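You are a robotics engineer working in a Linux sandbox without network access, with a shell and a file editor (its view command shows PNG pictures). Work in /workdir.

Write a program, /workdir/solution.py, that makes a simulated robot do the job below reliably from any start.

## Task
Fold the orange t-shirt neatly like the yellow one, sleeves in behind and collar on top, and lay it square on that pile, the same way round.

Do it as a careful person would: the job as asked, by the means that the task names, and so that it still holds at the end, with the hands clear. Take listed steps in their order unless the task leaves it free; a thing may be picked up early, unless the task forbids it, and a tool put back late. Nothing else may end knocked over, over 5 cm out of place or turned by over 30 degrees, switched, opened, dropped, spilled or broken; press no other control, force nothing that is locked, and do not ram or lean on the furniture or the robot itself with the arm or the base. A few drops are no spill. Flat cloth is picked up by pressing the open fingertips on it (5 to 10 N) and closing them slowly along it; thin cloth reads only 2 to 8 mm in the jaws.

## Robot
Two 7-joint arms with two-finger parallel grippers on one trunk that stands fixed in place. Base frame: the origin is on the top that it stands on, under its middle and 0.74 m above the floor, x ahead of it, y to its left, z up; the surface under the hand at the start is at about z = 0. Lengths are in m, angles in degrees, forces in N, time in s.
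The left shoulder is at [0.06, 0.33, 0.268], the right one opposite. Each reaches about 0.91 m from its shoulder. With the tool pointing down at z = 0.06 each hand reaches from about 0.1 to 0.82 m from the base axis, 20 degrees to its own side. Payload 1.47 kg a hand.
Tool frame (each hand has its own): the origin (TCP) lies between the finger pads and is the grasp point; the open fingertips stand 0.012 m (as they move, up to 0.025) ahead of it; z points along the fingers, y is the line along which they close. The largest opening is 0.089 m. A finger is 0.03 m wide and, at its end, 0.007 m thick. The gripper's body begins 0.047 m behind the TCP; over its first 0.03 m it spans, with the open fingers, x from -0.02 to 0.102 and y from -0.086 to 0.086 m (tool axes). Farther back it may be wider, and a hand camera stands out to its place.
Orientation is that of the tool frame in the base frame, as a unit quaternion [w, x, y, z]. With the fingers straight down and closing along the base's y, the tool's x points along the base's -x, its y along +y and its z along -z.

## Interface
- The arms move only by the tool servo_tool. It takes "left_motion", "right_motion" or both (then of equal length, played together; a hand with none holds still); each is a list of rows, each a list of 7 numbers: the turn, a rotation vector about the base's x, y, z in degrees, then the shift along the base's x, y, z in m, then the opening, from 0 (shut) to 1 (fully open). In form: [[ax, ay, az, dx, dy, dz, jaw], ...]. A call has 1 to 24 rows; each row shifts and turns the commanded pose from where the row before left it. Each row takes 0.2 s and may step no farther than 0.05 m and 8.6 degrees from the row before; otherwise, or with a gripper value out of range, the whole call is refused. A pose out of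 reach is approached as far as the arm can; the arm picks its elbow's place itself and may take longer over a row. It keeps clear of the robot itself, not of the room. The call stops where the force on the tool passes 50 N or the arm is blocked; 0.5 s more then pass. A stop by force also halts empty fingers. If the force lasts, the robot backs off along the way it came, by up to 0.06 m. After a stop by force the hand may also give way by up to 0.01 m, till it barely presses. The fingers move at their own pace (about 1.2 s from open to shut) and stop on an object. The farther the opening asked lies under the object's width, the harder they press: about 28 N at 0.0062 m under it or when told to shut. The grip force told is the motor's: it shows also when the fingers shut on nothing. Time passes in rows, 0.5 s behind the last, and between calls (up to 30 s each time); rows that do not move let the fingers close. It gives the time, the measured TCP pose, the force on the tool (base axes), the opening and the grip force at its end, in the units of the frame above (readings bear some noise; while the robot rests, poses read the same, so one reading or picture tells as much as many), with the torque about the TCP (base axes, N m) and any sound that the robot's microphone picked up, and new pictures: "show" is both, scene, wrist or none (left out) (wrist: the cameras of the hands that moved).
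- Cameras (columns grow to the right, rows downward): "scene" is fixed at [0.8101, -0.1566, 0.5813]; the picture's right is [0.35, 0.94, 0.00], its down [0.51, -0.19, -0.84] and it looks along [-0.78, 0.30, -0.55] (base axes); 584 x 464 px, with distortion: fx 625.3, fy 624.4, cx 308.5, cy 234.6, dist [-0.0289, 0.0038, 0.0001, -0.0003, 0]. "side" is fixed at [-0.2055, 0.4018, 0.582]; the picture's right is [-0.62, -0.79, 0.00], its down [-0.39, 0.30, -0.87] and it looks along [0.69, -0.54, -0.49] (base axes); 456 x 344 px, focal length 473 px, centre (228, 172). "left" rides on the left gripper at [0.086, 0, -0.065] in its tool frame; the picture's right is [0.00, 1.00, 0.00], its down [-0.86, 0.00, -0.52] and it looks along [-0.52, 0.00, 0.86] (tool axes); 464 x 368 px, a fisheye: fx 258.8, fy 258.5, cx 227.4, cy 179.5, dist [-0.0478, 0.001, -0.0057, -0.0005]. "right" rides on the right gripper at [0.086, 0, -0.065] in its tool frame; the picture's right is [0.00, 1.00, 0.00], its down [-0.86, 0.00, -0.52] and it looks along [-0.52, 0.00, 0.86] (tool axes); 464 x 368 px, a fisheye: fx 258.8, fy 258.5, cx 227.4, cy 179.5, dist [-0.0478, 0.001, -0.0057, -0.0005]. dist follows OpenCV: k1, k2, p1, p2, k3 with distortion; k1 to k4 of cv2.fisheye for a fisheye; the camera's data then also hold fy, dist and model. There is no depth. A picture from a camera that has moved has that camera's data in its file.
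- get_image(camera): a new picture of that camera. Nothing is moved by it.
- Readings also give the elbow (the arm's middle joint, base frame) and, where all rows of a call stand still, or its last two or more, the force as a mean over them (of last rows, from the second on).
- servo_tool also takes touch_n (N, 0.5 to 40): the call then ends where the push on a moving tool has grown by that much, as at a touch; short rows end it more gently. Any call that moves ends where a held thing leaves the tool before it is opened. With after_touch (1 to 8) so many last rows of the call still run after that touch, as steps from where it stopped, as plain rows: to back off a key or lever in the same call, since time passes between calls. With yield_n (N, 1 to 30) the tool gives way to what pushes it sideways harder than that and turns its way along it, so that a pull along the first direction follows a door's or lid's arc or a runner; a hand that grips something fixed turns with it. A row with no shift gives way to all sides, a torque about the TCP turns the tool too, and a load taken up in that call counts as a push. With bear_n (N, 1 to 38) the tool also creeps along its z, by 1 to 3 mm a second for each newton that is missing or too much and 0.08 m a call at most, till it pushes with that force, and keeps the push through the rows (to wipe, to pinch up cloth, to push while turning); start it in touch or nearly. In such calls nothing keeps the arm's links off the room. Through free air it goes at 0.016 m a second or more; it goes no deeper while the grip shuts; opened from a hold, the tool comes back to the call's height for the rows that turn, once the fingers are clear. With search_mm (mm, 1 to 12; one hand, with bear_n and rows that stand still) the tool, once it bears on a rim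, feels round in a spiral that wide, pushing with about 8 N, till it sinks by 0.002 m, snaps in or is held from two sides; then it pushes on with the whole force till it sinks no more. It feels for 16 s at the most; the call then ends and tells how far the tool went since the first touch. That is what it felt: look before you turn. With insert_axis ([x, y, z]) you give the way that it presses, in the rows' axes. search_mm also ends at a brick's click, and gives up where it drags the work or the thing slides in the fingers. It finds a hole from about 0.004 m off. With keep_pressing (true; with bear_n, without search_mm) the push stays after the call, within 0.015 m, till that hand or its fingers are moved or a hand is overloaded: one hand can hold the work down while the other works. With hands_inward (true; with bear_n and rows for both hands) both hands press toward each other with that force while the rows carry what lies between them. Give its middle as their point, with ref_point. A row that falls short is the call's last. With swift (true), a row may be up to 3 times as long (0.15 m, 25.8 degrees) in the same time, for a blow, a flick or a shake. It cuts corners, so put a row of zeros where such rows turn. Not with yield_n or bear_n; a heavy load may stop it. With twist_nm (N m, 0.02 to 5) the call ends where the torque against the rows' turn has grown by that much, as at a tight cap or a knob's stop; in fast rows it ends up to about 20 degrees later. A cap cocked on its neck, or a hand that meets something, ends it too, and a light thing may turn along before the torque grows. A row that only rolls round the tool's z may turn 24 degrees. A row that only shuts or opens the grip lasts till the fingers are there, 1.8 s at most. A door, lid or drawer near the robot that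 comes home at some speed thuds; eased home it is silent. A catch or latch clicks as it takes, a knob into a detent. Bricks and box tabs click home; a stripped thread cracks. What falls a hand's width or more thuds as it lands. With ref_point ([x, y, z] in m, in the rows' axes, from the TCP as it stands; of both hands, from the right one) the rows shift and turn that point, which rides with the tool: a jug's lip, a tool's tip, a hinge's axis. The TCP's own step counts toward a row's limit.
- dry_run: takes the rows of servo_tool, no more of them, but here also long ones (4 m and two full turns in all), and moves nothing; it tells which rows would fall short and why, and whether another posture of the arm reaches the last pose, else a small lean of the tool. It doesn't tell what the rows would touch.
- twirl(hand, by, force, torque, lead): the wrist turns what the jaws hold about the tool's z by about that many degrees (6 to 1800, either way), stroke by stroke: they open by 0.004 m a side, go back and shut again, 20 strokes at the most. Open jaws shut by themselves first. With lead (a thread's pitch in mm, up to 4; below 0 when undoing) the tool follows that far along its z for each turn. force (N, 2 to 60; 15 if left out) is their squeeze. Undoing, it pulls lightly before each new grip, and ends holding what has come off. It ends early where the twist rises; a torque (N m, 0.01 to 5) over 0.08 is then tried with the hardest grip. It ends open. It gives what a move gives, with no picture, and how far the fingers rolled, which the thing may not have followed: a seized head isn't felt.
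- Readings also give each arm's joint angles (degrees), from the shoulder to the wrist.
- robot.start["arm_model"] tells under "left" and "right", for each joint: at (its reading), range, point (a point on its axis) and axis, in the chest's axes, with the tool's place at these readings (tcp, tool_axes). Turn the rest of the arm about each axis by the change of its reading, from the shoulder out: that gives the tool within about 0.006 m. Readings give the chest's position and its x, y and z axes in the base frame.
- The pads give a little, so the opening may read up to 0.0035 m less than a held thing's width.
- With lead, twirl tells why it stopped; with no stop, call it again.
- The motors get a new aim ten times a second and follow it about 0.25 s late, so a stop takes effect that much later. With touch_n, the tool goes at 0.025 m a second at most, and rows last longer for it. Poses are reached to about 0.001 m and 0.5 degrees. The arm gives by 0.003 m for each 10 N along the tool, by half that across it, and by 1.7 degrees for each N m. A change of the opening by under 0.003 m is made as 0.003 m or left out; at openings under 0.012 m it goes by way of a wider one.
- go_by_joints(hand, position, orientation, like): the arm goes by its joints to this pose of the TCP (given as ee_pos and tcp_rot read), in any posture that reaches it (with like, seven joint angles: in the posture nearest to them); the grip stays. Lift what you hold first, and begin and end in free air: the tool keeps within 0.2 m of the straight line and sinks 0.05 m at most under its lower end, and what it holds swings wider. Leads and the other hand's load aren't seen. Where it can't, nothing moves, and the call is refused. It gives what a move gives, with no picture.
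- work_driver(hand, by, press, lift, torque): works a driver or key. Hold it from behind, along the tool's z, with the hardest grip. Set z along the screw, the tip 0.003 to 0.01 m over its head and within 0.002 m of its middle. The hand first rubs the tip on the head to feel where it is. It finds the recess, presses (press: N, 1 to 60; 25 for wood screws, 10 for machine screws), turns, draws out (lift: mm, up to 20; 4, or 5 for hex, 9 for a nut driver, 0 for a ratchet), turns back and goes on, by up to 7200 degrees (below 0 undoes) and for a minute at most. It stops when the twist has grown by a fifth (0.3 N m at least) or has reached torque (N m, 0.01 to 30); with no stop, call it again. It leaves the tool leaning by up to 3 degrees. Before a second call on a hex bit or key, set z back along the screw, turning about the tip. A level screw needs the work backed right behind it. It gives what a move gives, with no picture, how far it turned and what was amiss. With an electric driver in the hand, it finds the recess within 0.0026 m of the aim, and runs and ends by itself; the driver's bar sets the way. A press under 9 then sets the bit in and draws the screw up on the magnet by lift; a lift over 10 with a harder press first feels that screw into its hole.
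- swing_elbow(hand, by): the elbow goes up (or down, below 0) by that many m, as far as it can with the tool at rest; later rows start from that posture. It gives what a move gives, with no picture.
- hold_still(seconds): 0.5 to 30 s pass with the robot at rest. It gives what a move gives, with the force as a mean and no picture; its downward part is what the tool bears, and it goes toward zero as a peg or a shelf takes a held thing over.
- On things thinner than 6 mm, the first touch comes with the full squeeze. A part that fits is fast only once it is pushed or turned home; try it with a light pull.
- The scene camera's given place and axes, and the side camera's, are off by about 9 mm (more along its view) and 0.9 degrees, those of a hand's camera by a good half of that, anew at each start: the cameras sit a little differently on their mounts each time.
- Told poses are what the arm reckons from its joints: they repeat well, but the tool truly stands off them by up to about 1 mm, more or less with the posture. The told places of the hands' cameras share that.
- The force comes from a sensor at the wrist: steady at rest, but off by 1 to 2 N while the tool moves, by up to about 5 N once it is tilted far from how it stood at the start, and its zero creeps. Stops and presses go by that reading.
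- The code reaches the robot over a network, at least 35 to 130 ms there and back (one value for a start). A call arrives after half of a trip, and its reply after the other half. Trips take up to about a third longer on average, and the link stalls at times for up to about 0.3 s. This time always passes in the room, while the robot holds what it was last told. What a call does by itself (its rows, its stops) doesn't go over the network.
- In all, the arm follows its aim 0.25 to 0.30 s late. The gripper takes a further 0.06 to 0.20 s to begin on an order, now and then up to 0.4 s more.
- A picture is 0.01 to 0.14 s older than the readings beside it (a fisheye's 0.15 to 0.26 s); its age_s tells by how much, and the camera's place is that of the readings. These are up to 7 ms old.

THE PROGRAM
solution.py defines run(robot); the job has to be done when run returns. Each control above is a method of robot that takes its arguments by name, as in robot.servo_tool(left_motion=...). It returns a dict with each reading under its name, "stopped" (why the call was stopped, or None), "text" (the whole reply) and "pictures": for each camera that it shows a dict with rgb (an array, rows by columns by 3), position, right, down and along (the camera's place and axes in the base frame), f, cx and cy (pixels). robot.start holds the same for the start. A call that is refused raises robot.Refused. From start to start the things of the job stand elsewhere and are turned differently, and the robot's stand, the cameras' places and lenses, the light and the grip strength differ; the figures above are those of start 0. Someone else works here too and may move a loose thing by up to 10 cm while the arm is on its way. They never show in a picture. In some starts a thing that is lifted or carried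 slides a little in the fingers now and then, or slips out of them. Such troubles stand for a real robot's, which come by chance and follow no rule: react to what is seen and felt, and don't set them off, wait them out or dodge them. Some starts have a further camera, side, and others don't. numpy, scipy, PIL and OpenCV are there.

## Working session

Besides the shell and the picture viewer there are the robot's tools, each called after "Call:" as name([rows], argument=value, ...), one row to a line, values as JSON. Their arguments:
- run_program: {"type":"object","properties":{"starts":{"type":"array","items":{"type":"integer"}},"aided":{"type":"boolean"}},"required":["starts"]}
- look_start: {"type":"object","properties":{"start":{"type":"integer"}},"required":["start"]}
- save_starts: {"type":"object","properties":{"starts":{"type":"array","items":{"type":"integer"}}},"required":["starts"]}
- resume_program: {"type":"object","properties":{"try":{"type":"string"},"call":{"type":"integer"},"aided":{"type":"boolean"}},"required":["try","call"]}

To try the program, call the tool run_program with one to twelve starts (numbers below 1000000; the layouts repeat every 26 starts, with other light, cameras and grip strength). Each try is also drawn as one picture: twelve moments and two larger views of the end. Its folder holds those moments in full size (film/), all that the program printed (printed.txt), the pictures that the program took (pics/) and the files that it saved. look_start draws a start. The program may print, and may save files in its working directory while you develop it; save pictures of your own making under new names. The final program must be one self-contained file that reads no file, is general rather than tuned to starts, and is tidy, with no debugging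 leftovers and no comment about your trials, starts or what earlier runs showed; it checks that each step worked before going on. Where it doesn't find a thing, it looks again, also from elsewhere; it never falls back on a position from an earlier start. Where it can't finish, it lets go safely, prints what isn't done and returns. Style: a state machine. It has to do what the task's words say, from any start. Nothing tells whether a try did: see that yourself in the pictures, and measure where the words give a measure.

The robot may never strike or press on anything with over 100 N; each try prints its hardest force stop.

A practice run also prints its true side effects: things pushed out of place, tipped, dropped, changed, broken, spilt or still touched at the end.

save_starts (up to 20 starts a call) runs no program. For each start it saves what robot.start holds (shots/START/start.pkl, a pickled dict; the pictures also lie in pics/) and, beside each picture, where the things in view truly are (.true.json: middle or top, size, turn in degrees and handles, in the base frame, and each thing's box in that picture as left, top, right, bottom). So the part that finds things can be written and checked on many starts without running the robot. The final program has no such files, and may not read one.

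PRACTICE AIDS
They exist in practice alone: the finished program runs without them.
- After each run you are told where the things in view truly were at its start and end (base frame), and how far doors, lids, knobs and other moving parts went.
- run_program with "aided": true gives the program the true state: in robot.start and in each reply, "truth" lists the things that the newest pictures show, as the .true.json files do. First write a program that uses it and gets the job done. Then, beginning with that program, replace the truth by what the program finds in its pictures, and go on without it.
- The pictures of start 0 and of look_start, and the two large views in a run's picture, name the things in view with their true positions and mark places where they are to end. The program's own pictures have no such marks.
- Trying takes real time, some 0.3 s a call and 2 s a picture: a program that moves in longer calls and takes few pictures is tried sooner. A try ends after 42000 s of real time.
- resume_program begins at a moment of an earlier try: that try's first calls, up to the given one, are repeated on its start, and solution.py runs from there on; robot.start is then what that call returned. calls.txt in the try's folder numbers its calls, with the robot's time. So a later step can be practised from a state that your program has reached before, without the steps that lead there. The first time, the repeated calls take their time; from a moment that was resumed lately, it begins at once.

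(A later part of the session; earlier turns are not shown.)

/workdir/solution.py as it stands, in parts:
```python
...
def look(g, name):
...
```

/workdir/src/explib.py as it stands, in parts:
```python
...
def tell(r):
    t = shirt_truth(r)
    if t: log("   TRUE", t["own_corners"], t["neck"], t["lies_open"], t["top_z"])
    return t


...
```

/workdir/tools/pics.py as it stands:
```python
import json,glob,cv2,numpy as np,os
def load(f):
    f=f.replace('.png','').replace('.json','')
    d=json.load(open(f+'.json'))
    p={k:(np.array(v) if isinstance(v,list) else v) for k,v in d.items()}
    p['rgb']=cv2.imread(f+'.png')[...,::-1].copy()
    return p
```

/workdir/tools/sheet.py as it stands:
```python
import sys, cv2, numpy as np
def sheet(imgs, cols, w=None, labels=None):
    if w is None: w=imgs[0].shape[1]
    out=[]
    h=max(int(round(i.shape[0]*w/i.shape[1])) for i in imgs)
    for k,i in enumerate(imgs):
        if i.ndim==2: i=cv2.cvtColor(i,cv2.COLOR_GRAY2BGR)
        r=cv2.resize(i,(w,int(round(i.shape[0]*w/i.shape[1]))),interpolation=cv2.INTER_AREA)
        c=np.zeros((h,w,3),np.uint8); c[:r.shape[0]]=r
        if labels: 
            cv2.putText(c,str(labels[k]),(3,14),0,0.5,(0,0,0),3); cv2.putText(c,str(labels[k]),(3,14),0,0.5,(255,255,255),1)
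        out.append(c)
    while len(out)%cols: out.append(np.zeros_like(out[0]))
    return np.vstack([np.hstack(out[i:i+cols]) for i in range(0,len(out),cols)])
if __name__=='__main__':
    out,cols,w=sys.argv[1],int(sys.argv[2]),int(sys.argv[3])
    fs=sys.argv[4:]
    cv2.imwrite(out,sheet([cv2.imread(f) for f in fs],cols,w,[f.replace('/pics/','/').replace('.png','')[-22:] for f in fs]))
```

```bash
cd /workdir && mkdir -p old && mv src/* old/ && cat > src/1_geometry.py <<'EOF'
"""Spread the crumpled orange t-shirt, fold it like the yellow one and lay it on that pile.

A pose of a hand is [x, y, z, yaw, tilt_x, tilt_y]: the fingers point down, turned by yaw (at 0 the
camera is toward -x), and then swing toward the tilt vector by its length. A frame on the table is
[x, y, direction]; places in it are given across (to the left) and along. Metres and degrees.
"""
import itertools

import cv2
import numpy as np
from scipy import ndimage, optimize
from scipy.spatial.transform import Rotation


class Setback(Exception):
    """A step did not work; the job goes on from a fresh look."""


# ------------------------------------------------------------------------------------ geometry

def norm(v):
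    return np.linalg.norm(v, axis=-1)


def unit(v):
    return v / (norm(v)[..., None] + 1e-12)


def heading(angle):
    return np.stack([np.cos(np.radians(angle)), np.sin(np.radians(angle))], -1)


def bearing(v):
    return np.degrees(np.arctan2(v[..., 1], v[..., 0]))


def wrap(angle, middle=0.0):
    return (angle - middle + 180) % 360 - 180 + middle


def between(a, b, count):
    return np.linspace(np.asarray(a, float), np.asarray(b, float), count)


def on_table(frame, across, along):
    frame = np.asarray(frame, float)
    return (frame[..., :2] + np.asarray(across)[..., None] * heading(frame[..., 2] + 90)
            + np.asarray(along)[..., None] * heading(frame[..., 2]))


def in_frame(frame, xy):
    frame = np.asarray(frame, float)
    offset = xy - frame[..., :2]
    return (offset * heading(frame[..., 2] + 90)).sum(-1), (offset * heading(frame[..., 2])).sum(-1)


class Grid:
    """A raster over a part of the table, x down its rows and y along its columns."""

    def __init__(self, low, high, cell):
        self.low, self.cell = np.asarray(low, float), cell
        self.xy = np.stack(np.meshgrid(*(np.arange(a, b, cell) for a, b in zip(low, high)), indexing="ij"), -1)

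    def read(self, field, xy):
        index = np.moveaxis((np.asarray(xy) - self.low) / self.cell, -1, 0)
        return ndimage.map_coordinates(field, index.reshape(2, -1), order=1, mode="nearest").reshape(index.shape[1:])

    def distance(self, mask):
        """Distance to the mask, below zero inside it."""
        outside, inside = (cv2.distanceTransform(m.astype(np.uint8), cv2.DIST_L2, cv2.DIST_MASK_PRECISE)
                           for m in (~mask, mask))
        return np.clip(np.where(mask, 0.5 - inside, outside - 0.5) * self.cell, -1, 1)

    def grown(self, mask, by):
        return self.distance(mask) < by

    def opened(self, mask, by):
        return self.grown(self.grown(mask, -by), by) & mask
EOF
cat > src/2_model.py <<'EOF'


# ----------------------------------------------------------------------------- model of the arms

HANDS = ("left", "right")
SHOULDERS = np.array([[0.06, 0.33, 0.268], [0.06, -0.33, 0.268]])
UPPER_ARM, FOREARM, HAND_LENGTH, WRIST_OFFSET = 0.298, 0.351, 0.247, 0.076
EASY_REACH = 0.615
WRIST_RANGE = ((-5.0, 343.0), (17.0, 365.0))  # of the yaw, counted from the hand's bearing at its shoulder
MOST_TWIST = 20.0
MOST_PITCH = 25.0
HAND_BALLS = np.array([  # x, y, z in the tool frame, and radius
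    [0, 0, 0.002, 0.023], [0, 0.03, -0.05, 0.03], [0, -0.03, -0.05, 0.03],
    [0, 0.02, -0.11, 0.04], [0, -0.02, -0.11, 0.04], [-0.042, 0, -0.11, 0.028],
    [0.088, 0, -0.068, 0.025], [0.055, 0, -0.11, 0.02], [0, 0, -0.17, 0.045], [0, 0, -0.24, 0.052]])
ARM_RADII = np.array([0.08, 0.075, 0.085, 0.09, 0.075])  # wrist, forearm twice, elbow, upper arm
RADII = np.r_[HAND_BALLS[:, 3], ARM_RADII]
POST_BALLS = np.array([[0, 0, 0.03, 0.06]] + [[-0.01, 0, z, 0.035] for z in np.arange(0.1, 0.75, 0.06)])
COLUMN_BALLS = np.array([[[*s[:2], z, r] for z, r in ((0.04, 0.055), (0.12, 0.055), (0.2, 0.06), (0.28, 0.085))]
                         for s in SHOULDERS])
FINGERS_DOWN = Rotation.from_rotvec([0, np.pi, 0])
BLOCKED = 100.0


def attitude(poses):
    poses = np.atleast_2d(poses)
    lean = Rotation.from_rotvec(np.c_[poses[:, 5], -poses[:, 4], np.zeros(len(poses))], degrees=True)
    return lean * Rotation.from_rotvec(np.outer(poses[:, 3], [0, 0, 1]), degrees=True) * FINGERS_DOWN


def wrist_yaw(hand, xy, yaw):
    """The same yaw, counted so that it lies in the range of the wrist."""
    return wrap(yaw, bearing(xy - SHOULDERS[hand, :2]) + np.mean(WRIST_RANGE[hand]))


def stance(hand, xy, z, yaw, tilt=0.0, level=0.0):
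    """Poses at these places, leant and twisted no more than the arm needs to get there.

    At level 1 the hand leans only about its closing line, so that both fingertips meet the table.
    """
    xy = np.atleast_2d(xy)
    out = xy - SHOULDERS[hand, :2]
    radius, radial, rise = norm(out), unit(out), z - SHOULDERS[hand, 2]
    low, high = WRIST_RANGE[hand]
    turn = yaw - bearing(out)
    yaw = yaw + np.clip(np.clip(turn, low + 12, high - 12) - turn, -MOST_TWIST, MOST_TWIST)

    lever, skew = np.hypot(HAND_LENGTH, WRIST_OFFSET), np.arctan2(WRIST_OFFSET, HAND_LENGTH)
    span = np.hypot(radius, rise)
    stretch = (span ** 2 + lever ** 2 - EASY_REACH ** 2) / (2 * span * lever)
    least = np.degrees(np.arctan2(rise, radius) + np.arcsin(np.clip(stretch, -1, 1)) - skew)
    most = np.degrees(np.arcsin(np.clip((radius - 0.17) / lever, -1, 1)) - skew)
    tilt = tilt + np.zeros_like(xy)
    given = (tilt * radial).sum(-1)
    more = np.maximum(np.minimum(given, most), least) - given

    ahead = heading(yaw)
    share = (ahead * radial).sum(-1)
    pitch = np.clip((tilt * ahead).sum(-1) + more * share / np.maximum(share ** 2, 0.2), -MOST_PITCH, MOST_PITCH)
    level = np.reshape(level, (-1, 1))
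    tilt = (1 - level) * (tilt + more[:, None] * radial) + level * pitch[:, None] * ahead
    return np.c_[xy, z + np.zeros(len(xy)), yaw, tilt]


def pair_stance(pairs, turns, level=0.0):
    """Poses of both hands for rows of [x, y, z, bearing from the right hand to the left, half their distance].

    The jaws close across the line between the hands; turns gives each hand's yaw from it in half turns.
    """
    pairs = np.atleast_2d(pairs)
    line = heading(pairs[:, 3])
    inward = np.interp(pairs[:, 4:], (0.075, 0.14), (11, 0)) * line
    return np.stack([stance(hand, pairs[:, :2] + side * pairs[:, 4:] * line, pairs[:, 2],
                            pairs[:, 3] + 180 * turns[hand], -side * inward, level)
                     for hand, side in enumerate((1, -1))], 1)


def pair_at(left, right, z):
    return np.stack([*np.moveaxis((left + right) / 2, -1, 0), np.full(left.shape[:-1], z),
                     wrap(bearing(left - right), 90), norm(left - right) / 2], -1)


def arm_balls(hand, poses):
    """Middles of the balls that cover the hand and the arm, and the distance from shoulder to wrist."""
    axes = attitude(poses).as_matrix()
    shoulder, along = SHOULDERS[hand], axes[:, :, 2]
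    flange = poses[:, :3] - HAND_LENGTH * along
    back = unit((shoulder - poses[:, :3]) * [1, 1, 0])
    wrist = flange + WRIST_OFFSET * unit(back - along * (back * along).sum(-1, keepdims=True))
    span, way = norm(wrist - shoulder), unit(wrist - shoulder)
    foot = np.clip((span ** 2 + UPPER_ARM ** 2 - FOREARM ** 2) / (2 * span), -UPPER_ARM, UPPER_ARM)
    elbow = (shoulder + foot[:, None] * way
             + np.sqrt(UPPER_ARM ** 2 - foot ** 2)[:, None] * unit([0, 0, 1] - way * way[:, 2:]))
    arm = np.stack([wrist, (2 * wrist + elbow) / 3, (wrist + 2 * elbow) / 3, elbow, (elbow + shoulder) / 2], 1)
    grip = poses[:, None, :3] + HAND_BALLS[:, :3] @ axes.transpose(0, 2, 1)
    return np.concatenate([grip, arm], 1).astype(np.float32), span


def ball_gap(middles, radii, others, other_radii):
    squares = ((middles ** 2).sum(-1)[..., :, None] + (others ** 2).sum(-1)[..., None, :]
               - 2 * middles @ np.swapaxes(others, -1, -2))
    return (np.sqrt(np.maximum(squares, 0)) - radii[:, None] - other_radii).min((-1, -2))


def tightness(gap, ample):
    """0 with ample room, 1 where the room ends, BLOCKED and more beyond that."""
    return np.clip(1 - gap / ample, 0, 10) ** 2 + BLOCKED * (gap < 0)


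def arm_strain(room, hand, poses):
    """How awkward these poses are for one arm, and its balls."""
    balls, span = arm_balls(hand, poses)
    low, high = WRIST_RANGE[hand]
    turn = poses[:, 3] - bearing(poses[:, :2] - SHOULDERS[hand, :2])
    fixed = np.r_[POST_BALLS, COLUMN_BALLS[1 - hand]]
    column, count = COLUMN_BALLS[hand], len(HAND_BALLS)
    strain = (tightness(UPPER_ARM + FOREARM - 0.008 - span, 0.03)
              + tightness(np.minimum(turn - low, high - turn), 30)
              + tightness(ball_gap(balls, RADII, fixed[:, :3], fixed[:, 3]) - 0.005, 0.04)
              + tightness(ball_gap(balls[:, :count], RADII[:count], column[:, :3], column[:, 3]) - 0.005, 0.04)
              + tightness(room.tall_gap(balls, RADII) - 0.005, 0.05)
              + tightness(room.low_gap(balls[:, 1:], RADII[1:]), 0.01)
              + (norm(poses[:, 4:]) / np.interp(poses[:, 2], (0.04, 0.3), (30, 60))) ** 2)
    return strain, balls


def strain(room, poses):
    """How awkward these poses (rows by hands by 6) are for both arms together."""
    (left, left_balls), (right, right_balls) = (arm_strain(room, hand, poses[:, hand]) for hand in (0, 1))
    return left + right + tightness(ball_gap(left_balls, RADII, right_balls, RADII), 0.04)
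EOF
cat > src/3_arms.py <<'EOF'


# ------------------------------------------------------------------------------- moving the arms

TIP = 0.025  # from the tool's origin to the ends of the fingers
FULL_OPENING = 0.089
EMPTY = 0.0009  # jaws that read less hold nothing


class Arms:
    """Both arms. A leg is an array of poses, rows by hands by 6; a path is a list of legs."""

    def __init__(self, robot):
        self.robot = robot
        self.poses = None
        self.read(robot.start)
        self.jaws = np.minimum(self.widths / FULL_OPENING, 1.0)

    def read(self, reply):
        poses = []
        for hand, name in enumerate(HANDS):
            place = np.array(reply[name + "_ee_pos"], float)
            turned = Rotation.from_quat(np.roll(reply[name + "_tcp_rot"], -1))
            along = turned.apply([0, 0, 1])
            tilt = unit(along[:2]) * np.degrees(np.arctan2(norm(along[:2]), -along[2]))
            yaw = bearing((attitude([0, 0, 0, 0, *tilt]).inv() * turned).apply([1, 0, 0])[0] * [1, -1, 1])
            yaw = wrist_yaw(hand, place[:2], yaw) if self.poses is None else wrap(yaw, self.poses[hand, 3])
            poses.append([*place, yaw, *tilt])
        self.poses = np.array(poses)
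        self.widths = np.array([reply[name + "_grip_width"] for name in HANDS])
        self.elbows = np.array([reply[name + "_elbow"] for name in HANDS])
        self.reading = reply  #DEV

    def leg(self, hand, poses):
        """A leg for one hand, with the other at rest."""
        leg = np.repeat(self.poses[None], len(poses), 0)
        leg[:, hand] = poses
        return leg

    def steps(self, path, stride, turn):
        """The path cut into even steps, beginning where the hands are."""
        cut = [self.poses]
        for leg in path:
            leg = np.concatenate([[cut[-1]], leg])
            change = np.diff(leg, axis=0)
            effort = np.maximum(norm(change[..., :3]) / stride, (abs(change[..., 3]) + norm(change[..., 4:])) / turn)
            done = np.r_[0, np.cumsum(effort.max(1) + 1e-9)]
            marks = np.linspace(0, done[-1], int(done[-1]) + 2)[1:]
            cut.extend(np.stack([np.interp(marks, done, c) for c in leg.reshape(-1, 12).T], 1).reshape(-1, 2, 6))
        return np.array(cut)

    @staticmethod
    def motions(hands, poses, jaws):
        motions = {}
        for hand in hands:
            turned = attitude(poses[:, hand])
            motions[HANDS[hand] + "_motion"] = np.c_[(turned[1:] * turned[:-1].inv()).as_rotvec(degrees=True),
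                                                     np.diff(poses[:, hand, :3], axis=0), jaws[:, hand]].tolist()
        return motions

    def send(self, hands, poses, jaws, **options):
        """Play the rows; tell why they stopped, or None."""
        for first in range(0, len(jaws), 24):
            rows = slice(first, first + 24)
            reply = self.robot.servo_tool(**self.motions(hands, poses[first:first + 25], jaws[rows]), **options)
            self.jaws[list(hands)] = jaws[rows][-1, list(hands)]
            self.poses = poses[first:first + 25][len(jaws[rows]) // 2 if reply["stopped"] else -1]
            self.read(reply)
            log_move(self, hands, poses[first:first + 25][-1], options)  #DEV
            if reply["stopped"]:
                return reply["stopped"]
        return None

    def move(self, path, jaw=None, hands=None, stride=0.045, **options):
        poses = self.steps(path, stride, 24 if options.get("swift") else 8)
        if hands is None:
            hands = [hand for hand in (0, 1) if np.ptp(poses[:, hand] * [1, 1, 1, .002, .002, .002], 0).max() > 0.002]
        if not len(hands):
            return None
        jaws = np.tile(self.jaws if jaw is None else np.broadcast_to(jaw, 2), (len(poses) - 1, 1))
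        return self.send(hands, poses, jaws, **options)

    def follow(self, path, **options):
        """Move, and make sure that the hands got to the end."""
        stopped = self.move(path, **options)
        if stopped or norm(self.poses[:, :3] - path[-1][-1, :, :3]).max() > 0.02:
            raise Setback(stopped or "a hand fell short")

    def grip(self, hands, openings, **options):
        return self.send(hands, np.repeat(self.poses[None], len(openings) + 1, 0),
                         np.repeat(np.array(openings, float)[:, None], 2, 1), **options)

    def in_reach(self, path):
        """Ask the robot whether it could follow the path."""
        for stride in (0.12, 0.2, 0.35, 1.0):
            poses = self.steps(path, stride, stride * 250)
            if len(poses) <= 25:
                break
        poses = poses[:25]
        hands = [hand for hand in (0, 1) if np.ptp(poses[:, hand], 0).max() > 0] or [0]
        try:
            reply = self.robot.dry_run(**self.motions(hands, poses, np.full((len(poses) - 1, 2), 0.4)))
        except self.robot.Refused:
            return True
        log("dry", reply["text"]) if "fall short" in reply["text"] else None  #DEV
        return "fall short" not in reply["text"]

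    @staticmethod
    def swing(start, end, height):
        """A path that lifts the hands, swings them round their shoulders and lowers them."""
        moving = [hand for hand in (0, 1) if abs(start[hand] - end[hand]).max() > 1e-6]
        legs = [np.repeat(poses[None], count, 0) for poses, count in ((start, 5), (start, 15), (end, 5))]
        for hand in moving:
            a, b = start[hand], end[hand]
            outs = np.array([a[:2], b[:2]]) - SHOULDERS[hand, :2]
            round_way = SHOULDERS[hand, :2] + between(*norm(outs), 15)[:, None] * heading(between(*bearing(outs), 15))
            rest = between(a[2:], b[2:], 15)
            over = stance(hand, round_way, np.maximum(rest[:, 0], height), rest[:, 1], rest[:, 2:])
            for leg, poses in zip(legs, (between(a, over[0], 5), over, between(over[-1], b, 5))):
                leg[:, hand] = poses
        return [leg for leg in legs if np.ptp(leg, 0).max() > 1e-3]

    def route(self, room, end):
        """The least awkward way for the empty hands to these poses, or None."""
        start = self.poses
        ways = [[start, end], [start, np.array([end[0], start[1]]), end], [start, np.array([start[0], end[1]]), end]]
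        for hand in (0, 1):
            aside = parking(room, hand)
            one, two = start.copy(), end.copy()
            one[hand] = two[hand] = aside[0]
            ways += [[start, one, two, end]]
        best, least = None, BLOCKED
        for way, height in itertools.product(ways, (0.16, 0.36)):
            path = [leg for a, b in zip(way, way[1:]) for leg in self.swing(a, b, height)]
            if not path:
                return [end[None]]
            poses = np.concatenate(path)
            cost = strain(room, poses)
            freed = np.argmax(cost < BLOCKED) if cost[0] < 3 * BLOCKED else 0
            cost = cost[freed:].max() + 0.15 * len(path) + BLOCKED * (freed > 8)
            if cost < least:
                best, least = path, cost
        return best

    def travel(self, room, end, jaw=None):
        path = self.route(room, end)
        if path is None:
            raise Setback("no free way for the hands")
        rounded = [part for leg in path for part in (leg, leg[-1:])]
        hands = [hand for hand in (0, 1) if abs(end[hand] - self.poses[hand]).max() > 1e-6]
        self.follow(rounded, jaw=jaw, hands=hands, stride=0.1, swift=True)
        for hand in hands:
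            if self.elbows[hand, 2] < min(arm_balls(hand, end[hand][None])[0][0, -2, 2] - 0.1, 0.45):
                self.read(self.robot.swing_elbow(hand=HANDS[hand], by=0.2))
                log("elbow up", hand, self.elbows[hand], self.reading["stopped"])  #DEV


def parking(room, hand):
    """Poses that keep a hand out of the way, the easiest first."""
    side = 1 - 2 * hand
    angles = side * np.array([35.0, 55.0, 15.0, 75.0])
    poses = stance(hand, SHOULDERS[hand, :2] + 0.3 * heading(angles), 0.4, angles + 180)
    cost = arm_strain(room, hand, poses)[0] + 0.01 * np.arange(len(poses))
    return poses[np.argsort(cost)]
EOF
cat > src/4_sight.py <<'EOF'


# ---------------------------------------------------------------------------------------- seeing

EYE_HEIGHT = 0.58
EYE_PITCH = 17.0  # at this lean the part of the picture that the fingers leave free looks straight down
EYE_PLACE = np.array([0.086, 0.0, -0.065])
FINGER_OUTLINE = np.array([[0.2, 0.11], [0.56, 0.11], [0.9, 0.6], [0.9, 0.9], [0.0, 0.9], [0.0, 0.55], [0.22, 0.55]])


def eye_pose(hand, xy, turn=180.0, height=EYE_HEIGHT):
    """The pose that holds the hand's camera over a point, or as near to it as the arm allows."""
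    out = xy - SHOULDERS[hand, :2]
    yaw = bearing(out) + turn
    pose = np.array([0, 0, 0, yaw, *(-EYE_PITCH * heading(yaw))])
    eye = SHOULDERS[hand, :2] + unit(out) * np.clip(norm(out), 0.36, 0.64)
    place = np.r_[eye, height] - attitude(pose).apply(EYE_PLACE)[0]
    return stance(hand, place[:2], place[2], yaw, pose[4:])[0]


class View:
    """A picture from a hand's camera, with its colours taken relative to the table's."""

    def __init__(self, picture, trim=(0.0, 0.0, 0.0)):
        self.picture = picture
        self.eye = np.array(picture["position"], float)
        self.told_axes = np.array([picture[name] for name in ("right", "down", "along")], float)
        self.axes = Rotation.from_rotvec(trim).as_matrix() @ self.told_axes

        rgb = np.log(cv2.GaussianBlur(picture["rgb"].astype(np.float32), (0, 0), 0.7) + 8)
        rows, columns = np.indices(rgb.shape[:2])
        radius = np.hypot(columns - picture["cx"], rows - picture["cy"]) / picture["f"]
        clear = (radius < 0.95).astype(np.uint8)
        for side in (1, -1):
            corners = FINGER_OUTLINE * [side, 1] * picture["f"] + [picture["cx"], picture["cy"]]
            cv2.fillPoly(clear, [corners.astype(np.int32)], 0)
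        colour = rgb[..., :2] - rgb[..., 1:]
        warmth = colour.sum(-1)
        low, high = np.percentile(warmth[(clear > 0) & (radius < 0.7)], (8, 30))
        table = np.median(colour[(clear > 0) & (warmth >= low) & (warmth <= high)], 0)
        self.layers = np.dstack([colour - table, clear]).astype(np.float32)

    def pixels(self, points):
        x, y, z = np.moveaxis((points - self.eye) @ self.axes.T, -1, 0)
        off_axis = np.hypot(x, y) + 1e-9
        angle = np.minimum(np.arctan2(off_axis, z), 1.5)
        scale = angle * np.polyval([*self.picture["dist"][3::-1], 1], angle ** 2) / off_axis
        return (self.picture["cx"] + self.picture["f"] * x * scale, self.picture["cy"] + self.picture["fy"] * y * scale)

    def from_above(self, grid, z):
        """What the picture shows of the cells of a level plane."""
        columns, rows = self.pixels(np.dstack([grid.xy, np.full(grid.xy.shape[:2], z)]))
        return Colours(*np.moveaxis(cv2.remap(self.layers, columns.astype(np.float32), rows.astype(np.float32),
                                              cv2.INTER_LINEAR), -1, 0))


class Colours:
    """Masks from the logarithms of red over green and of green over blue, which are 0 on the table."""

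    def __init__(self, red, green, clear):
        warmth = red + green
        self.seen = clear > 0.99
        self.table = self.seen & (abs(warmth) < 0.2) & (abs(red) < 0.17) & (abs(green) < 0.12)
        self.orange = self.seen & (warmth > 0.85) & (red > 0.4 * warmth) & (red < 0.68 * warmth)
        self.yellow = self.seen & (warmth > 0.62) & (red > 0.17 * warmth) & (red < 0.35 * warmth)
        self.green = self.seen & (green > 0.25) & (red < 0.3 * green - 0.02)
        self.warm = self.seen & (warmth > 0.58) & (red > 0.36 * warmth)


def largest(mask, weights=None):
    labels, count = ndimage.label(mask)
    if not count:
        return mask
    sizes = ndimage.sum(mask if weights is None else weights, labels, range(1, count + 1))
    return (labels == 1 + np.argmax(sizes)) & (sizes.max() > 0)


def shirt_mask(grid, colours, allowed):
    """The cells of the orange shirt, its print included."""
    core = grid.opened(colours.orange & allowed, 0.004)
    cloth = grid.grown(grid.grown(core | (colours.green & allowed), 0.003), -0.002)
    cloth = ndimage.binary_fill_holes(largest(cloth, core))
    rim = grid.grown(cloth, 0.006) & (colours.warm | colours.green)
    return grid.opened(ndimage.binary_fill_holes(grid.grown(cloth, -0.003) | rim), 0.003)


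class Room:
    """A map of the table: where it is free, where tall things stand, where the shirt and the pile lie."""

    TALL, LOW = 0.3, 0.05  # what is not table, shirt or pile is taken to be this tall; the pile this low
    grid = Grid((-0.1, -0.9), (0.95, 0.9), 0.005)

    def __init__(self, views=()):
        grid = self.grid
        self.tall = self.low = self.floor = np.ones(grid.xy.shape[:2], np.float32)
        self.shirt = self.pile = self.allowed = np.zeros(grid.xy.shape[:2], bool)
        if not views:
            return
        level = [view.from_above(grid, 0.0) for view in views]
        raised = [view.from_above(grid, 0.02) for view in views]
        free = grid.opened(np.any([c.table for c in level], 0), 0.008)
        free = largest(free)
        top = np.zeros(free.shape, np.uint8)
        if free.any():
            cv2.fillConvexPoly(top, cv2.convexHull(np.argwhere(free)[:, ::-1].astype(np.int32)), 1)
        inner = grid.grown(top > 0, -0.01) & ~grid.grown(free, -0.01)

        def agreed(masks):
            return inner & (np.sum(masks, 0) >= np.maximum(0.45 * np.sum([c.seen for c in raised], 0), 1))

        robot = np.any([norm(grid.xy - place) < 0.1 for place in (*SHOULDERS[:, :2], (0, 0))], 0)
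        self.shirt = ndimage.binary_fill_holes(largest(grid.opened(
            agreed([c.orange | c.green for c in raised]), 0.008), agreed([c.orange for c in raised])))
        self.pile = ndimage.binary_fill_holes(largest(grid.opened(agreed([c.yellow for c in raised]), 0.008)))
        near_pile = grid.grown(self.pile, 0.045) & ~free & ~self.shirt
        near_shirt = grid.grown(self.shirt, 0.025) & ~near_pile
        other = grid.opened(~(free | near_pile | near_shirt | self.shirt), 0.007)
        tall = other & ~robot & (grid.xy[..., 0] > 0.06)
        self.tall = grid.distance(grid.opened(tall, 0.007))
        self.low = grid.distance(self.pile | grid.opened(near_pile, 0.007))
        self.floor = np.minimum(grid.distance(other), self.low)
        self.allowed = grid.grown(top > 0, 0.01) & ~grid.grown(other, -0.01)

    def gap(self, field, height, balls, radii):
        aside = np.maximum(self.grid.read(field, balls[..., :2]), 0)
        return (np.hypot(aside, np.maximum(balls[..., 2] - height, 0)) - radii).min(-1)

    def tall_gap(self, balls, radii):
        return self.gap(self.tall, self.TALL, balls, radii)

    def low_gap(self, balls, radii):
        return np.minimum(self.gap(self.low, self.LOW, balls, radii), (balls[..., 2] - radii).min(-1) - 0.008)

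    def middle(self, mask):
        return self.grid.xy[mask].mean(0)
EOF
cat > src/0_dev.py <<'EOF'


def log(*a):
    with open("log.txt", "a") as f, np.printoptions(precision=3, suppress=True, linewidth=250):
        print(*[round(float(x), 3) if isinstance(x, (float, np.floating)) else x for x in a], file=f)


def log_move(arms, hands, aim, options):
    r = arms.reading
    log("  mv t=%.0f" % r["time_s"], r["stopped"] or "", *options, *[
        "| %s %s f%s w%.1f e%s j%s%s" % (HANDS[h][0], np.r_[arms.poses[h, :3] * 1000, arms.poses[h, 3:]].round().astype(int).tolist(),
                               np.round(r[HANDS[h] + "_contact_force"]).astype(int).tolist(), arms.widths[h] * 1000,
                               (arms.elbows[h] * 100).round().astype(int).tolist(), np.round(r[HANDS[h] + "_joint angles"]).astype(int).tolist(),
                               " SHORT %.0f" % (1000 * norm(aim[h, :3] - arms.poses[h, :3])) if norm(aim[h, :3] - arms.poses[h, :3]) > 0.01 else "")
        for h in hands])


def rgb_above(view, grid, z):
    c, r = view.pixels(np.dstack([grid.xy, np.full(grid.xy.shape[:2], z)]))
    return cv2.remap(np.ascontiguousarray(view.picture["rgb"][..., ::-1]), c.astype(np.float32), r.astype(np.float32), cv2.INTER_CUBIC)


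def room_image(room):
    im = np.full((*room.tall.shape, 3), 225, np.uint8)
    im[room.floor < 0] = 170
    im[room.tall < 0] = (110, 60, 60)
    im[room.low < 0] = (200, 255, 255)
    im[room.pile] = (0, 220, 220)
    im[room.shirt] = (0, 120, 255)
    return im
EOF
cat > tools/build.py <<'EOF'
import glob,sys,re
final='final' in sys.argv
extra=[a for a in sys.argv[1:] if a.endswith('.py')]
parts=sorted(glob.glob('/workdir/src/[1-9]*.py'))
txt=''.join(open(p).read() for p in parts)
if final:
    txt=''.join(l for l in txt.splitlines(True) if '#DEV' not in l)
else:
    txt+=open('/workdir/src/0_dev.py').read()+''.join(open(e).read() for e in extra)
open('/workdir/'+('solution.py' if 'lib' not in sys.argv else 'tools/lib.py'),'w').write(txt)
compile(txt,'solution','exec')
EOF
python tools/build.py lib && cat > /tmp/t1.py <<'EOF'
import sys,glob; sys.path.insert(0,'/workdir/tools')
from lib import *
from pics import load
from sheet import sheet
import pickle,time
ims=[]
for k in range(23):
    d=glob.glob(f'/workdir/runs/00[56]_start{k}')[0]
    t=time.time()
    vs=[View(load(f)) for f in sorted(glob.glob(d+'/pics/002_[lr]*.png'))+sorted(glob.glob(d+'/pics/003_[lr]*.png'))]
    r=Room(vs); ims.append(room_image(r))
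print(time.time()-t)
v=vs[0]; im=v.picture['rgb'][...,::-1].copy(); im[v.layers[...,2]<.5]//=2; ims.append(cv2.resize(im,(360,210)))
cv2.imwrite('/workdir/view/a.png',sheet(ims,4,360,list(range(24))))
p=np.array([.3,.1,.2,100,10,-20]); R=attitude(p)[0]
class Rb: start={h+k:v for h in HANDS for k,v in {'_ee_pos':p[:3],'_tcp_rot':np.roll(R.as_quat(),1),'_grip_width':.08,'_elbow':[0,0,0]}.items()}
print(Arms(Rb).poses)
EOF
python /tmp/t1.py
```

```text
0.1633312702178955
[[  0.3   0.1   0.2 100.   10.  -20. ]
 [  0.3   0.1   0.2 100.   10.  -20. ]]
```

View /workdir/view/a.png

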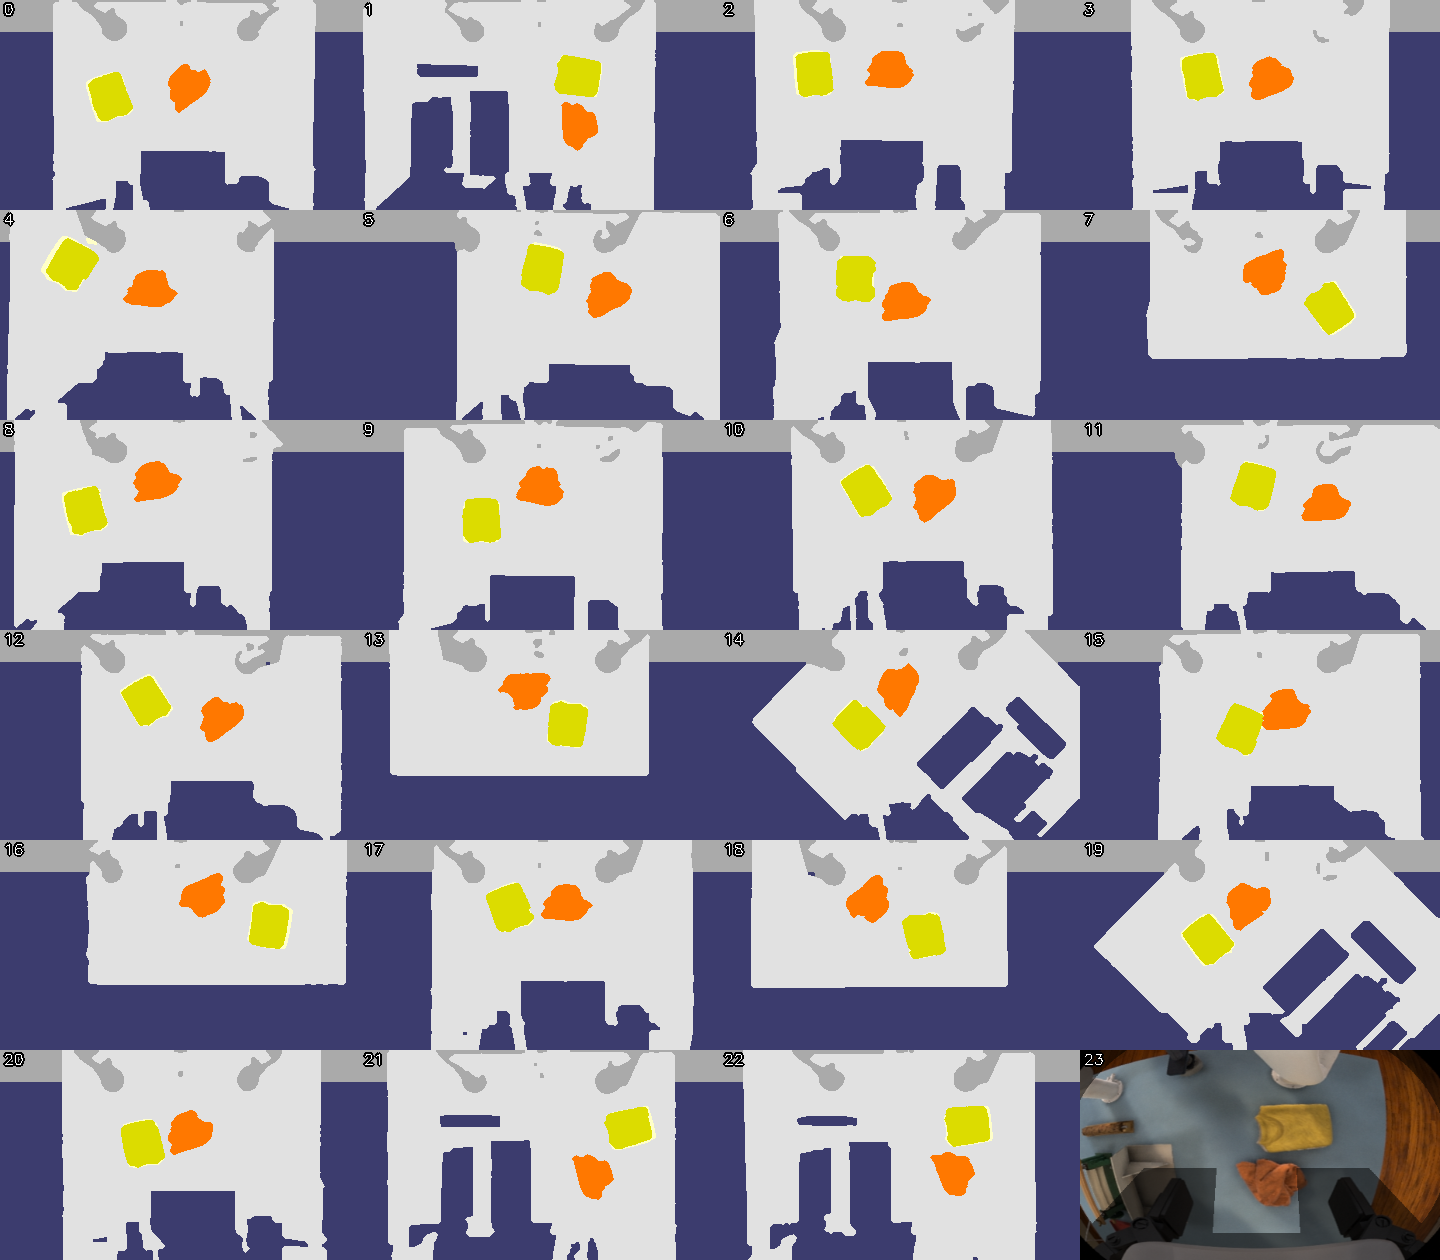

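```bash
cd /workdir && python - <<'EOF'
s=open('src/4_sight.py').read()
s=s.replace("""        robot = np.any([norm(grid.xy - place) < 0.1 for place in (*SHOULDERS[:, :2], (0, 0))], 0)
""","""        robot = np.min([norm(grid.xy - place) for place in (*SHOULDERS[:, :2], (0, 0))], 0) - 0.065
""")
s=s.replace("""        other = grid.opened(~(free | near_pile | near_shirt | self.shirt), 0.007)
        tall = other & ~robot & (grid.xy[..., 0] > 0.06)
""","""        other = grid.opened(~(free | near_pile | near_shirt | self.shirt), 0.007) | (robot < 0)
        tall = other & (robot > 0.07) & (grid.xy[..., 0] > 0.1)
""")
open('src/4_sight.py','w').write(s)
EOF
cat > src/5_shirt.py <<'EOF'


# ------------------------------------------------------------------------ the shape of the shirt

# The flat shirt, across and along from the middle of its hem. Only the half to the left is listed.
BODY_HALF, BODY_LENGTH = 0.152, 0.42
EDGES = {"hem": [(0, 0), (BODY_HALF, 0)],
         "side": [(BODY_HALF, 0), (BODY_HALF, 0.22)],
         "shoulder": [(0.14, 0.372), (0.061, 0.403)],
         "neck": [(0.061, 0.403), (0.05, BODY_LENGTH), (0.03, 0.409), (0, 0.405)]}
BODY = [(BODY_HALF, 0), (BODY_HALF, 0.366), (0.061, 0.403), (0.05, BODY_LENGTH), (0.03, 0.409)]
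SLEEVE = [(BODY_HALF, 0.2), (0.255, 0.2), (0.255, 0.33), (BODY_HALF, 0.38)]  # wherever it may droop to


def outline():
    """Points along the edges that a flat shirt shows, with their outward normals and names."""
    points, normals, names = [], [], []
    for (name, corners), side in itertools.product(EDGES.items(), (1, -1)):
        for a, b in zip(np.array(corners), np.array(corners[1:])):
            count = int(round(norm(b - a) / 0.011))
            points += [(a + (b - a) * (k + 0.5) / count) * [side, 1] for k in range(count)]
            normals += [unit(b - a)[::-1] * [side, -1]] * count
            names += [name + "+-"[side < 0]] * count
    return np.array(points), np.array(normals), np.array(names)


class Pattern:
    grid = Grid((-0.4, -0.2), (0.4, 0.6), 0.004)
    points, normals, names = outline()

    def __init__(self):
        self.body = self.grid.distance(self.filled([BODY + [(-a, b) for a, b in BODY[::-1]]]))
        self.sleeves = self.grid.distance(self.filled([SLEEVE, [(-a, b) for a, b in SLEEVE]]))
        self.whole = np.minimum(self.body, self.sleeves)
        self.area = (self.body < 0).sum() * self.grid.cell ** 2

    def filled(self, polygons):
        image = np.zeros(self.grid.xy.shape[:2], np.uint8)
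        for corners in polygons:
            cells = np.round((np.array(corners) - self.grid.low) / self.grid.cell)
            cv2.fillPoly(image, [cells[:, ::-1].astype(np.int32)], 1)
        return image > 0


PATTERN = Pattern()


class Outline:
    """The shirt as seen from above."""

    def __init__(self, grid, mask, green):
        self.grid, self.mask = grid, mask
        self.cells = grid.xy[mask]
        self.middle = self.cells.mean(0)
        self.area = len(self.cells) * grid.cell ** 2
        self.print_cells = grid.xy[mask & grid.opened(green, 0.003)]
        self.shows_print = len(self.print_cells) * grid.cell ** 2 > 4e-4
        self.depth = grid.distance(mask)
        self.slope = unit(np.stack(np.gradient(cv2.GaussianBlur(self.depth, (0, 0), 0.004 / grid.cell)), -1))
        self.rim = self.cells[self.depth[mask] > -grid.cell]

    def matches(self, frames, slack):
        """For each frame and each point of the pattern's edges, how well the outline follows it."""
        frames = np.atleast_2d(frames)[:, None]
        xy = on_table(frames, *PATTERN.points.T)
        normals = on_table(frames * [0, 0, 1], *PATTERN.normals.T)
        facing = sum(self.grid.read(self.slope[..., k], xy) * normals[..., k] for k in (0, 1))
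        return np.exp(-(self.grid.read(self.depth, xy) / slack) ** 2) * np.clip(facing, 0, 1) ** 4

    def outside(self, frames):
        """For each frame, the share of the cloth that lies off the pattern."""
        cells = self.cells[::len(self.cells) // 211 + 1]
        places = np.stack(in_frame(np.atleast_2d(frames)[:, None], cells), -1)
        return np.clip(PATTERN.grid.read(PATTERN.whole, places) / 0.015, 0, 1).mean(-1)

    def score(self, frames, slack):
        return self.matches(frames, slack).mean(-1) - 1.5 * self.outside(frames)

    def refit(self, frame, score):
        scale = np.array([0.01, 0.01, 3.0])
        found = optimize.minimize(lambda step: -score(frame + step * scale), np.zeros(3), method="Nelder-Mead",
                                  options={"initial_simplex": np.r_[np.zeros((1, 3)), np.eye(3)], "xatol": 0.03})
        return frame + found.x * scale, -found.fun

    def fit(self):
        """The frame in which the pattern best covers the outline."""
        shifts = np.mgrid[-0.06:0.061:0.015, -0.06:0.061:0.015].reshape(2, -1).T
        rough = []
        for direction in range(0, 360, 6):
            frames = np.c_[self.middle + shifts - 0.215 * heading(direction), np.full(len(shifts), direction)]
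            scores = self.score(frames, 0.018)
            rough.append((scores.max(), *frames[np.argmax(scores)]))
        rough = np.array(rough)
        peaks = rough[(rough[:, 0] >= np.roll(rough[:, 0], 1)) & (rough[:, 0] >= np.roll(rough[:, 0], -1))]
        fits = [self.refit(peak[1:], lambda frame: self.score(frame, 0.012)[0])
                for peak in peaks[np.argsort(-peaks[:, 0])[:4]]]
        fits.sort(key=lambda fit: -fit[1])
        return Fit(self, *fits[0], fits[0][1] - (fits[1][1] if len(fits) > 1 else 0))

    def tip(self, direction, cells=None):
        """The farthest point of the outline in a direction."""
        cells = self.rim if cells is None else cells
        far = cells @ unit(np.asarray(direction))
        return cells[far > far.max() - 0.003].mean(0)

    def inside(self, xy, depth, within=0.03):
        """The nearest place to xy that lies so deep in the cloth."""
        for wanted in (depth, 0.6 * depth, 0):
            cells = self.cells[self.depth[self.mask] <= -wanted]
            if len(cells) and (norm(cells - xy).min() < within + wanted or not wanted):
                return cells[np.argmin(norm(cells - xy))]

    def corners(self):
        """The tips that stand out from the outline."""
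        hull = cv2.approxPolyDP(cv2.convexHull(self.rim.astype(np.float32)), 0.012, True)
        return hull[:, 0].astype(float)


class Fit:
    """The pattern laid over an outline, and how well its parts agree."""

    def __init__(self, shape, frame, score, lead):
        self.frame, self.score, self.lead = frame, score, lead
        matches = shape.matches(frame, 0.012)[0]
        self.parts = {name: matches[PATTERN.names == name].mean() for name in set(PATTERN.names)}
        places = np.stack(in_frame(frame, shape.cells), -1)
        body = PATTERN.grid.read(PATTERN.body, places)
        self.cover = (body < 0).sum() * shape.grid.cell ** 2 / PATTERN.area
        self.outside = shape.outside(frame)[0]
        sleeve = (body > 0.006) & (PATTERN.grid.read(PATTERN.sleeves, places) < 0)
        self.sleeves = [(sleeve & (side * places[:, 0] > 0)).sum() * shape.grid.cell ** 2 for side in (1, -1)]
EOF
cat >> src/0_dev.py <<'EOF'


def shape_image(view, shape, fit=None, marks=(), z=0.008, truth=None):
    g = shape.grid
    im = rgb_above(view, g, z)
    s = 1.0
    P = lambda p: (int(round((p[1] - g.low[1]) / g.cell)), int(round((p[0] - g.low[0]) / g.cell)))
    for p in shape.rim[::3]:
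        im[P(p)[::-1]] = (255, 255, 255)
    if fit is not None:
        for p, m in zip(on_table(fit.frame, *PATTERN.points.T), shape.matches(fit.frame, 0.012)[0]):
            cv2.circle(im, P(p), 1, (0, 255, 0) if m > 0.5 else (255, 0, 0), -1)
        cv2.putText(im, "%.2f %.2f c%.2f o%.2f s%.0f,%.0f" % (fit.score, fit.lead, fit.cover, fit.outside, fit.sleeves[0] * 1e4, fit.sleeves[1] * 1e4), (3, im.shape[0] - 6), 0, 0.5, (255, 255, 255), 1)
    for p in marks:
        cv2.circle(im, P(p), 4, (255, 0, 255), 2)
    if truth:
        for k, p in enumerate(truth["own_corners"] + [truth["neck"]]):
            cv2.putText(im, "HhSsN"[k], (P(p)[0] - 4, P(p)[1] + 4), 0, 0.42, (255, 255, 0), 1)
    return im
EOF
python tools/build.py lib && cat > /tmp/t2.py <<'EOF'
import sys,glob; sys.path.insert(0,'/workdir/tools')
from lib import *
from pics import load
from sheet import sheet
import pickle,time
ims=[];L=[]
for k in (0,2,3,4,8,23,9):
    d=f'/workdir/runs/007_start{k}'
    s=glob.glob(f'/workdir/runs/00[56]_start{k}')
    fs=[f for f in sorted(glob.glob(d+'/pics/*right.png')) if load(f)['position'][2]>.45]
    for f in fs:
        v=View(load(f)); g=Grid((0.03,-0.3),(0.68,0.38),0.002); c=v.from_above(g,0.008)
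        m=shirt_mask(g,c,g.xy[...,0]<.63); sh=Outline(g,m,c.green); t=time.time(); fit=sh.fit()
        ims.append(shape_image(v,sh,fit,sh.corners())); L.append('%d %.3f %s'%(k,sh.area,sh.shows_print))
print(time.time()-t,PATTERN.area)
cv2.imwrite('/workdir/view/a.png',sheet(ims,6,265,L))
EOF
python /tmp/t2.py
```

```text
0.2142782211303711 0.12299199999999999
```

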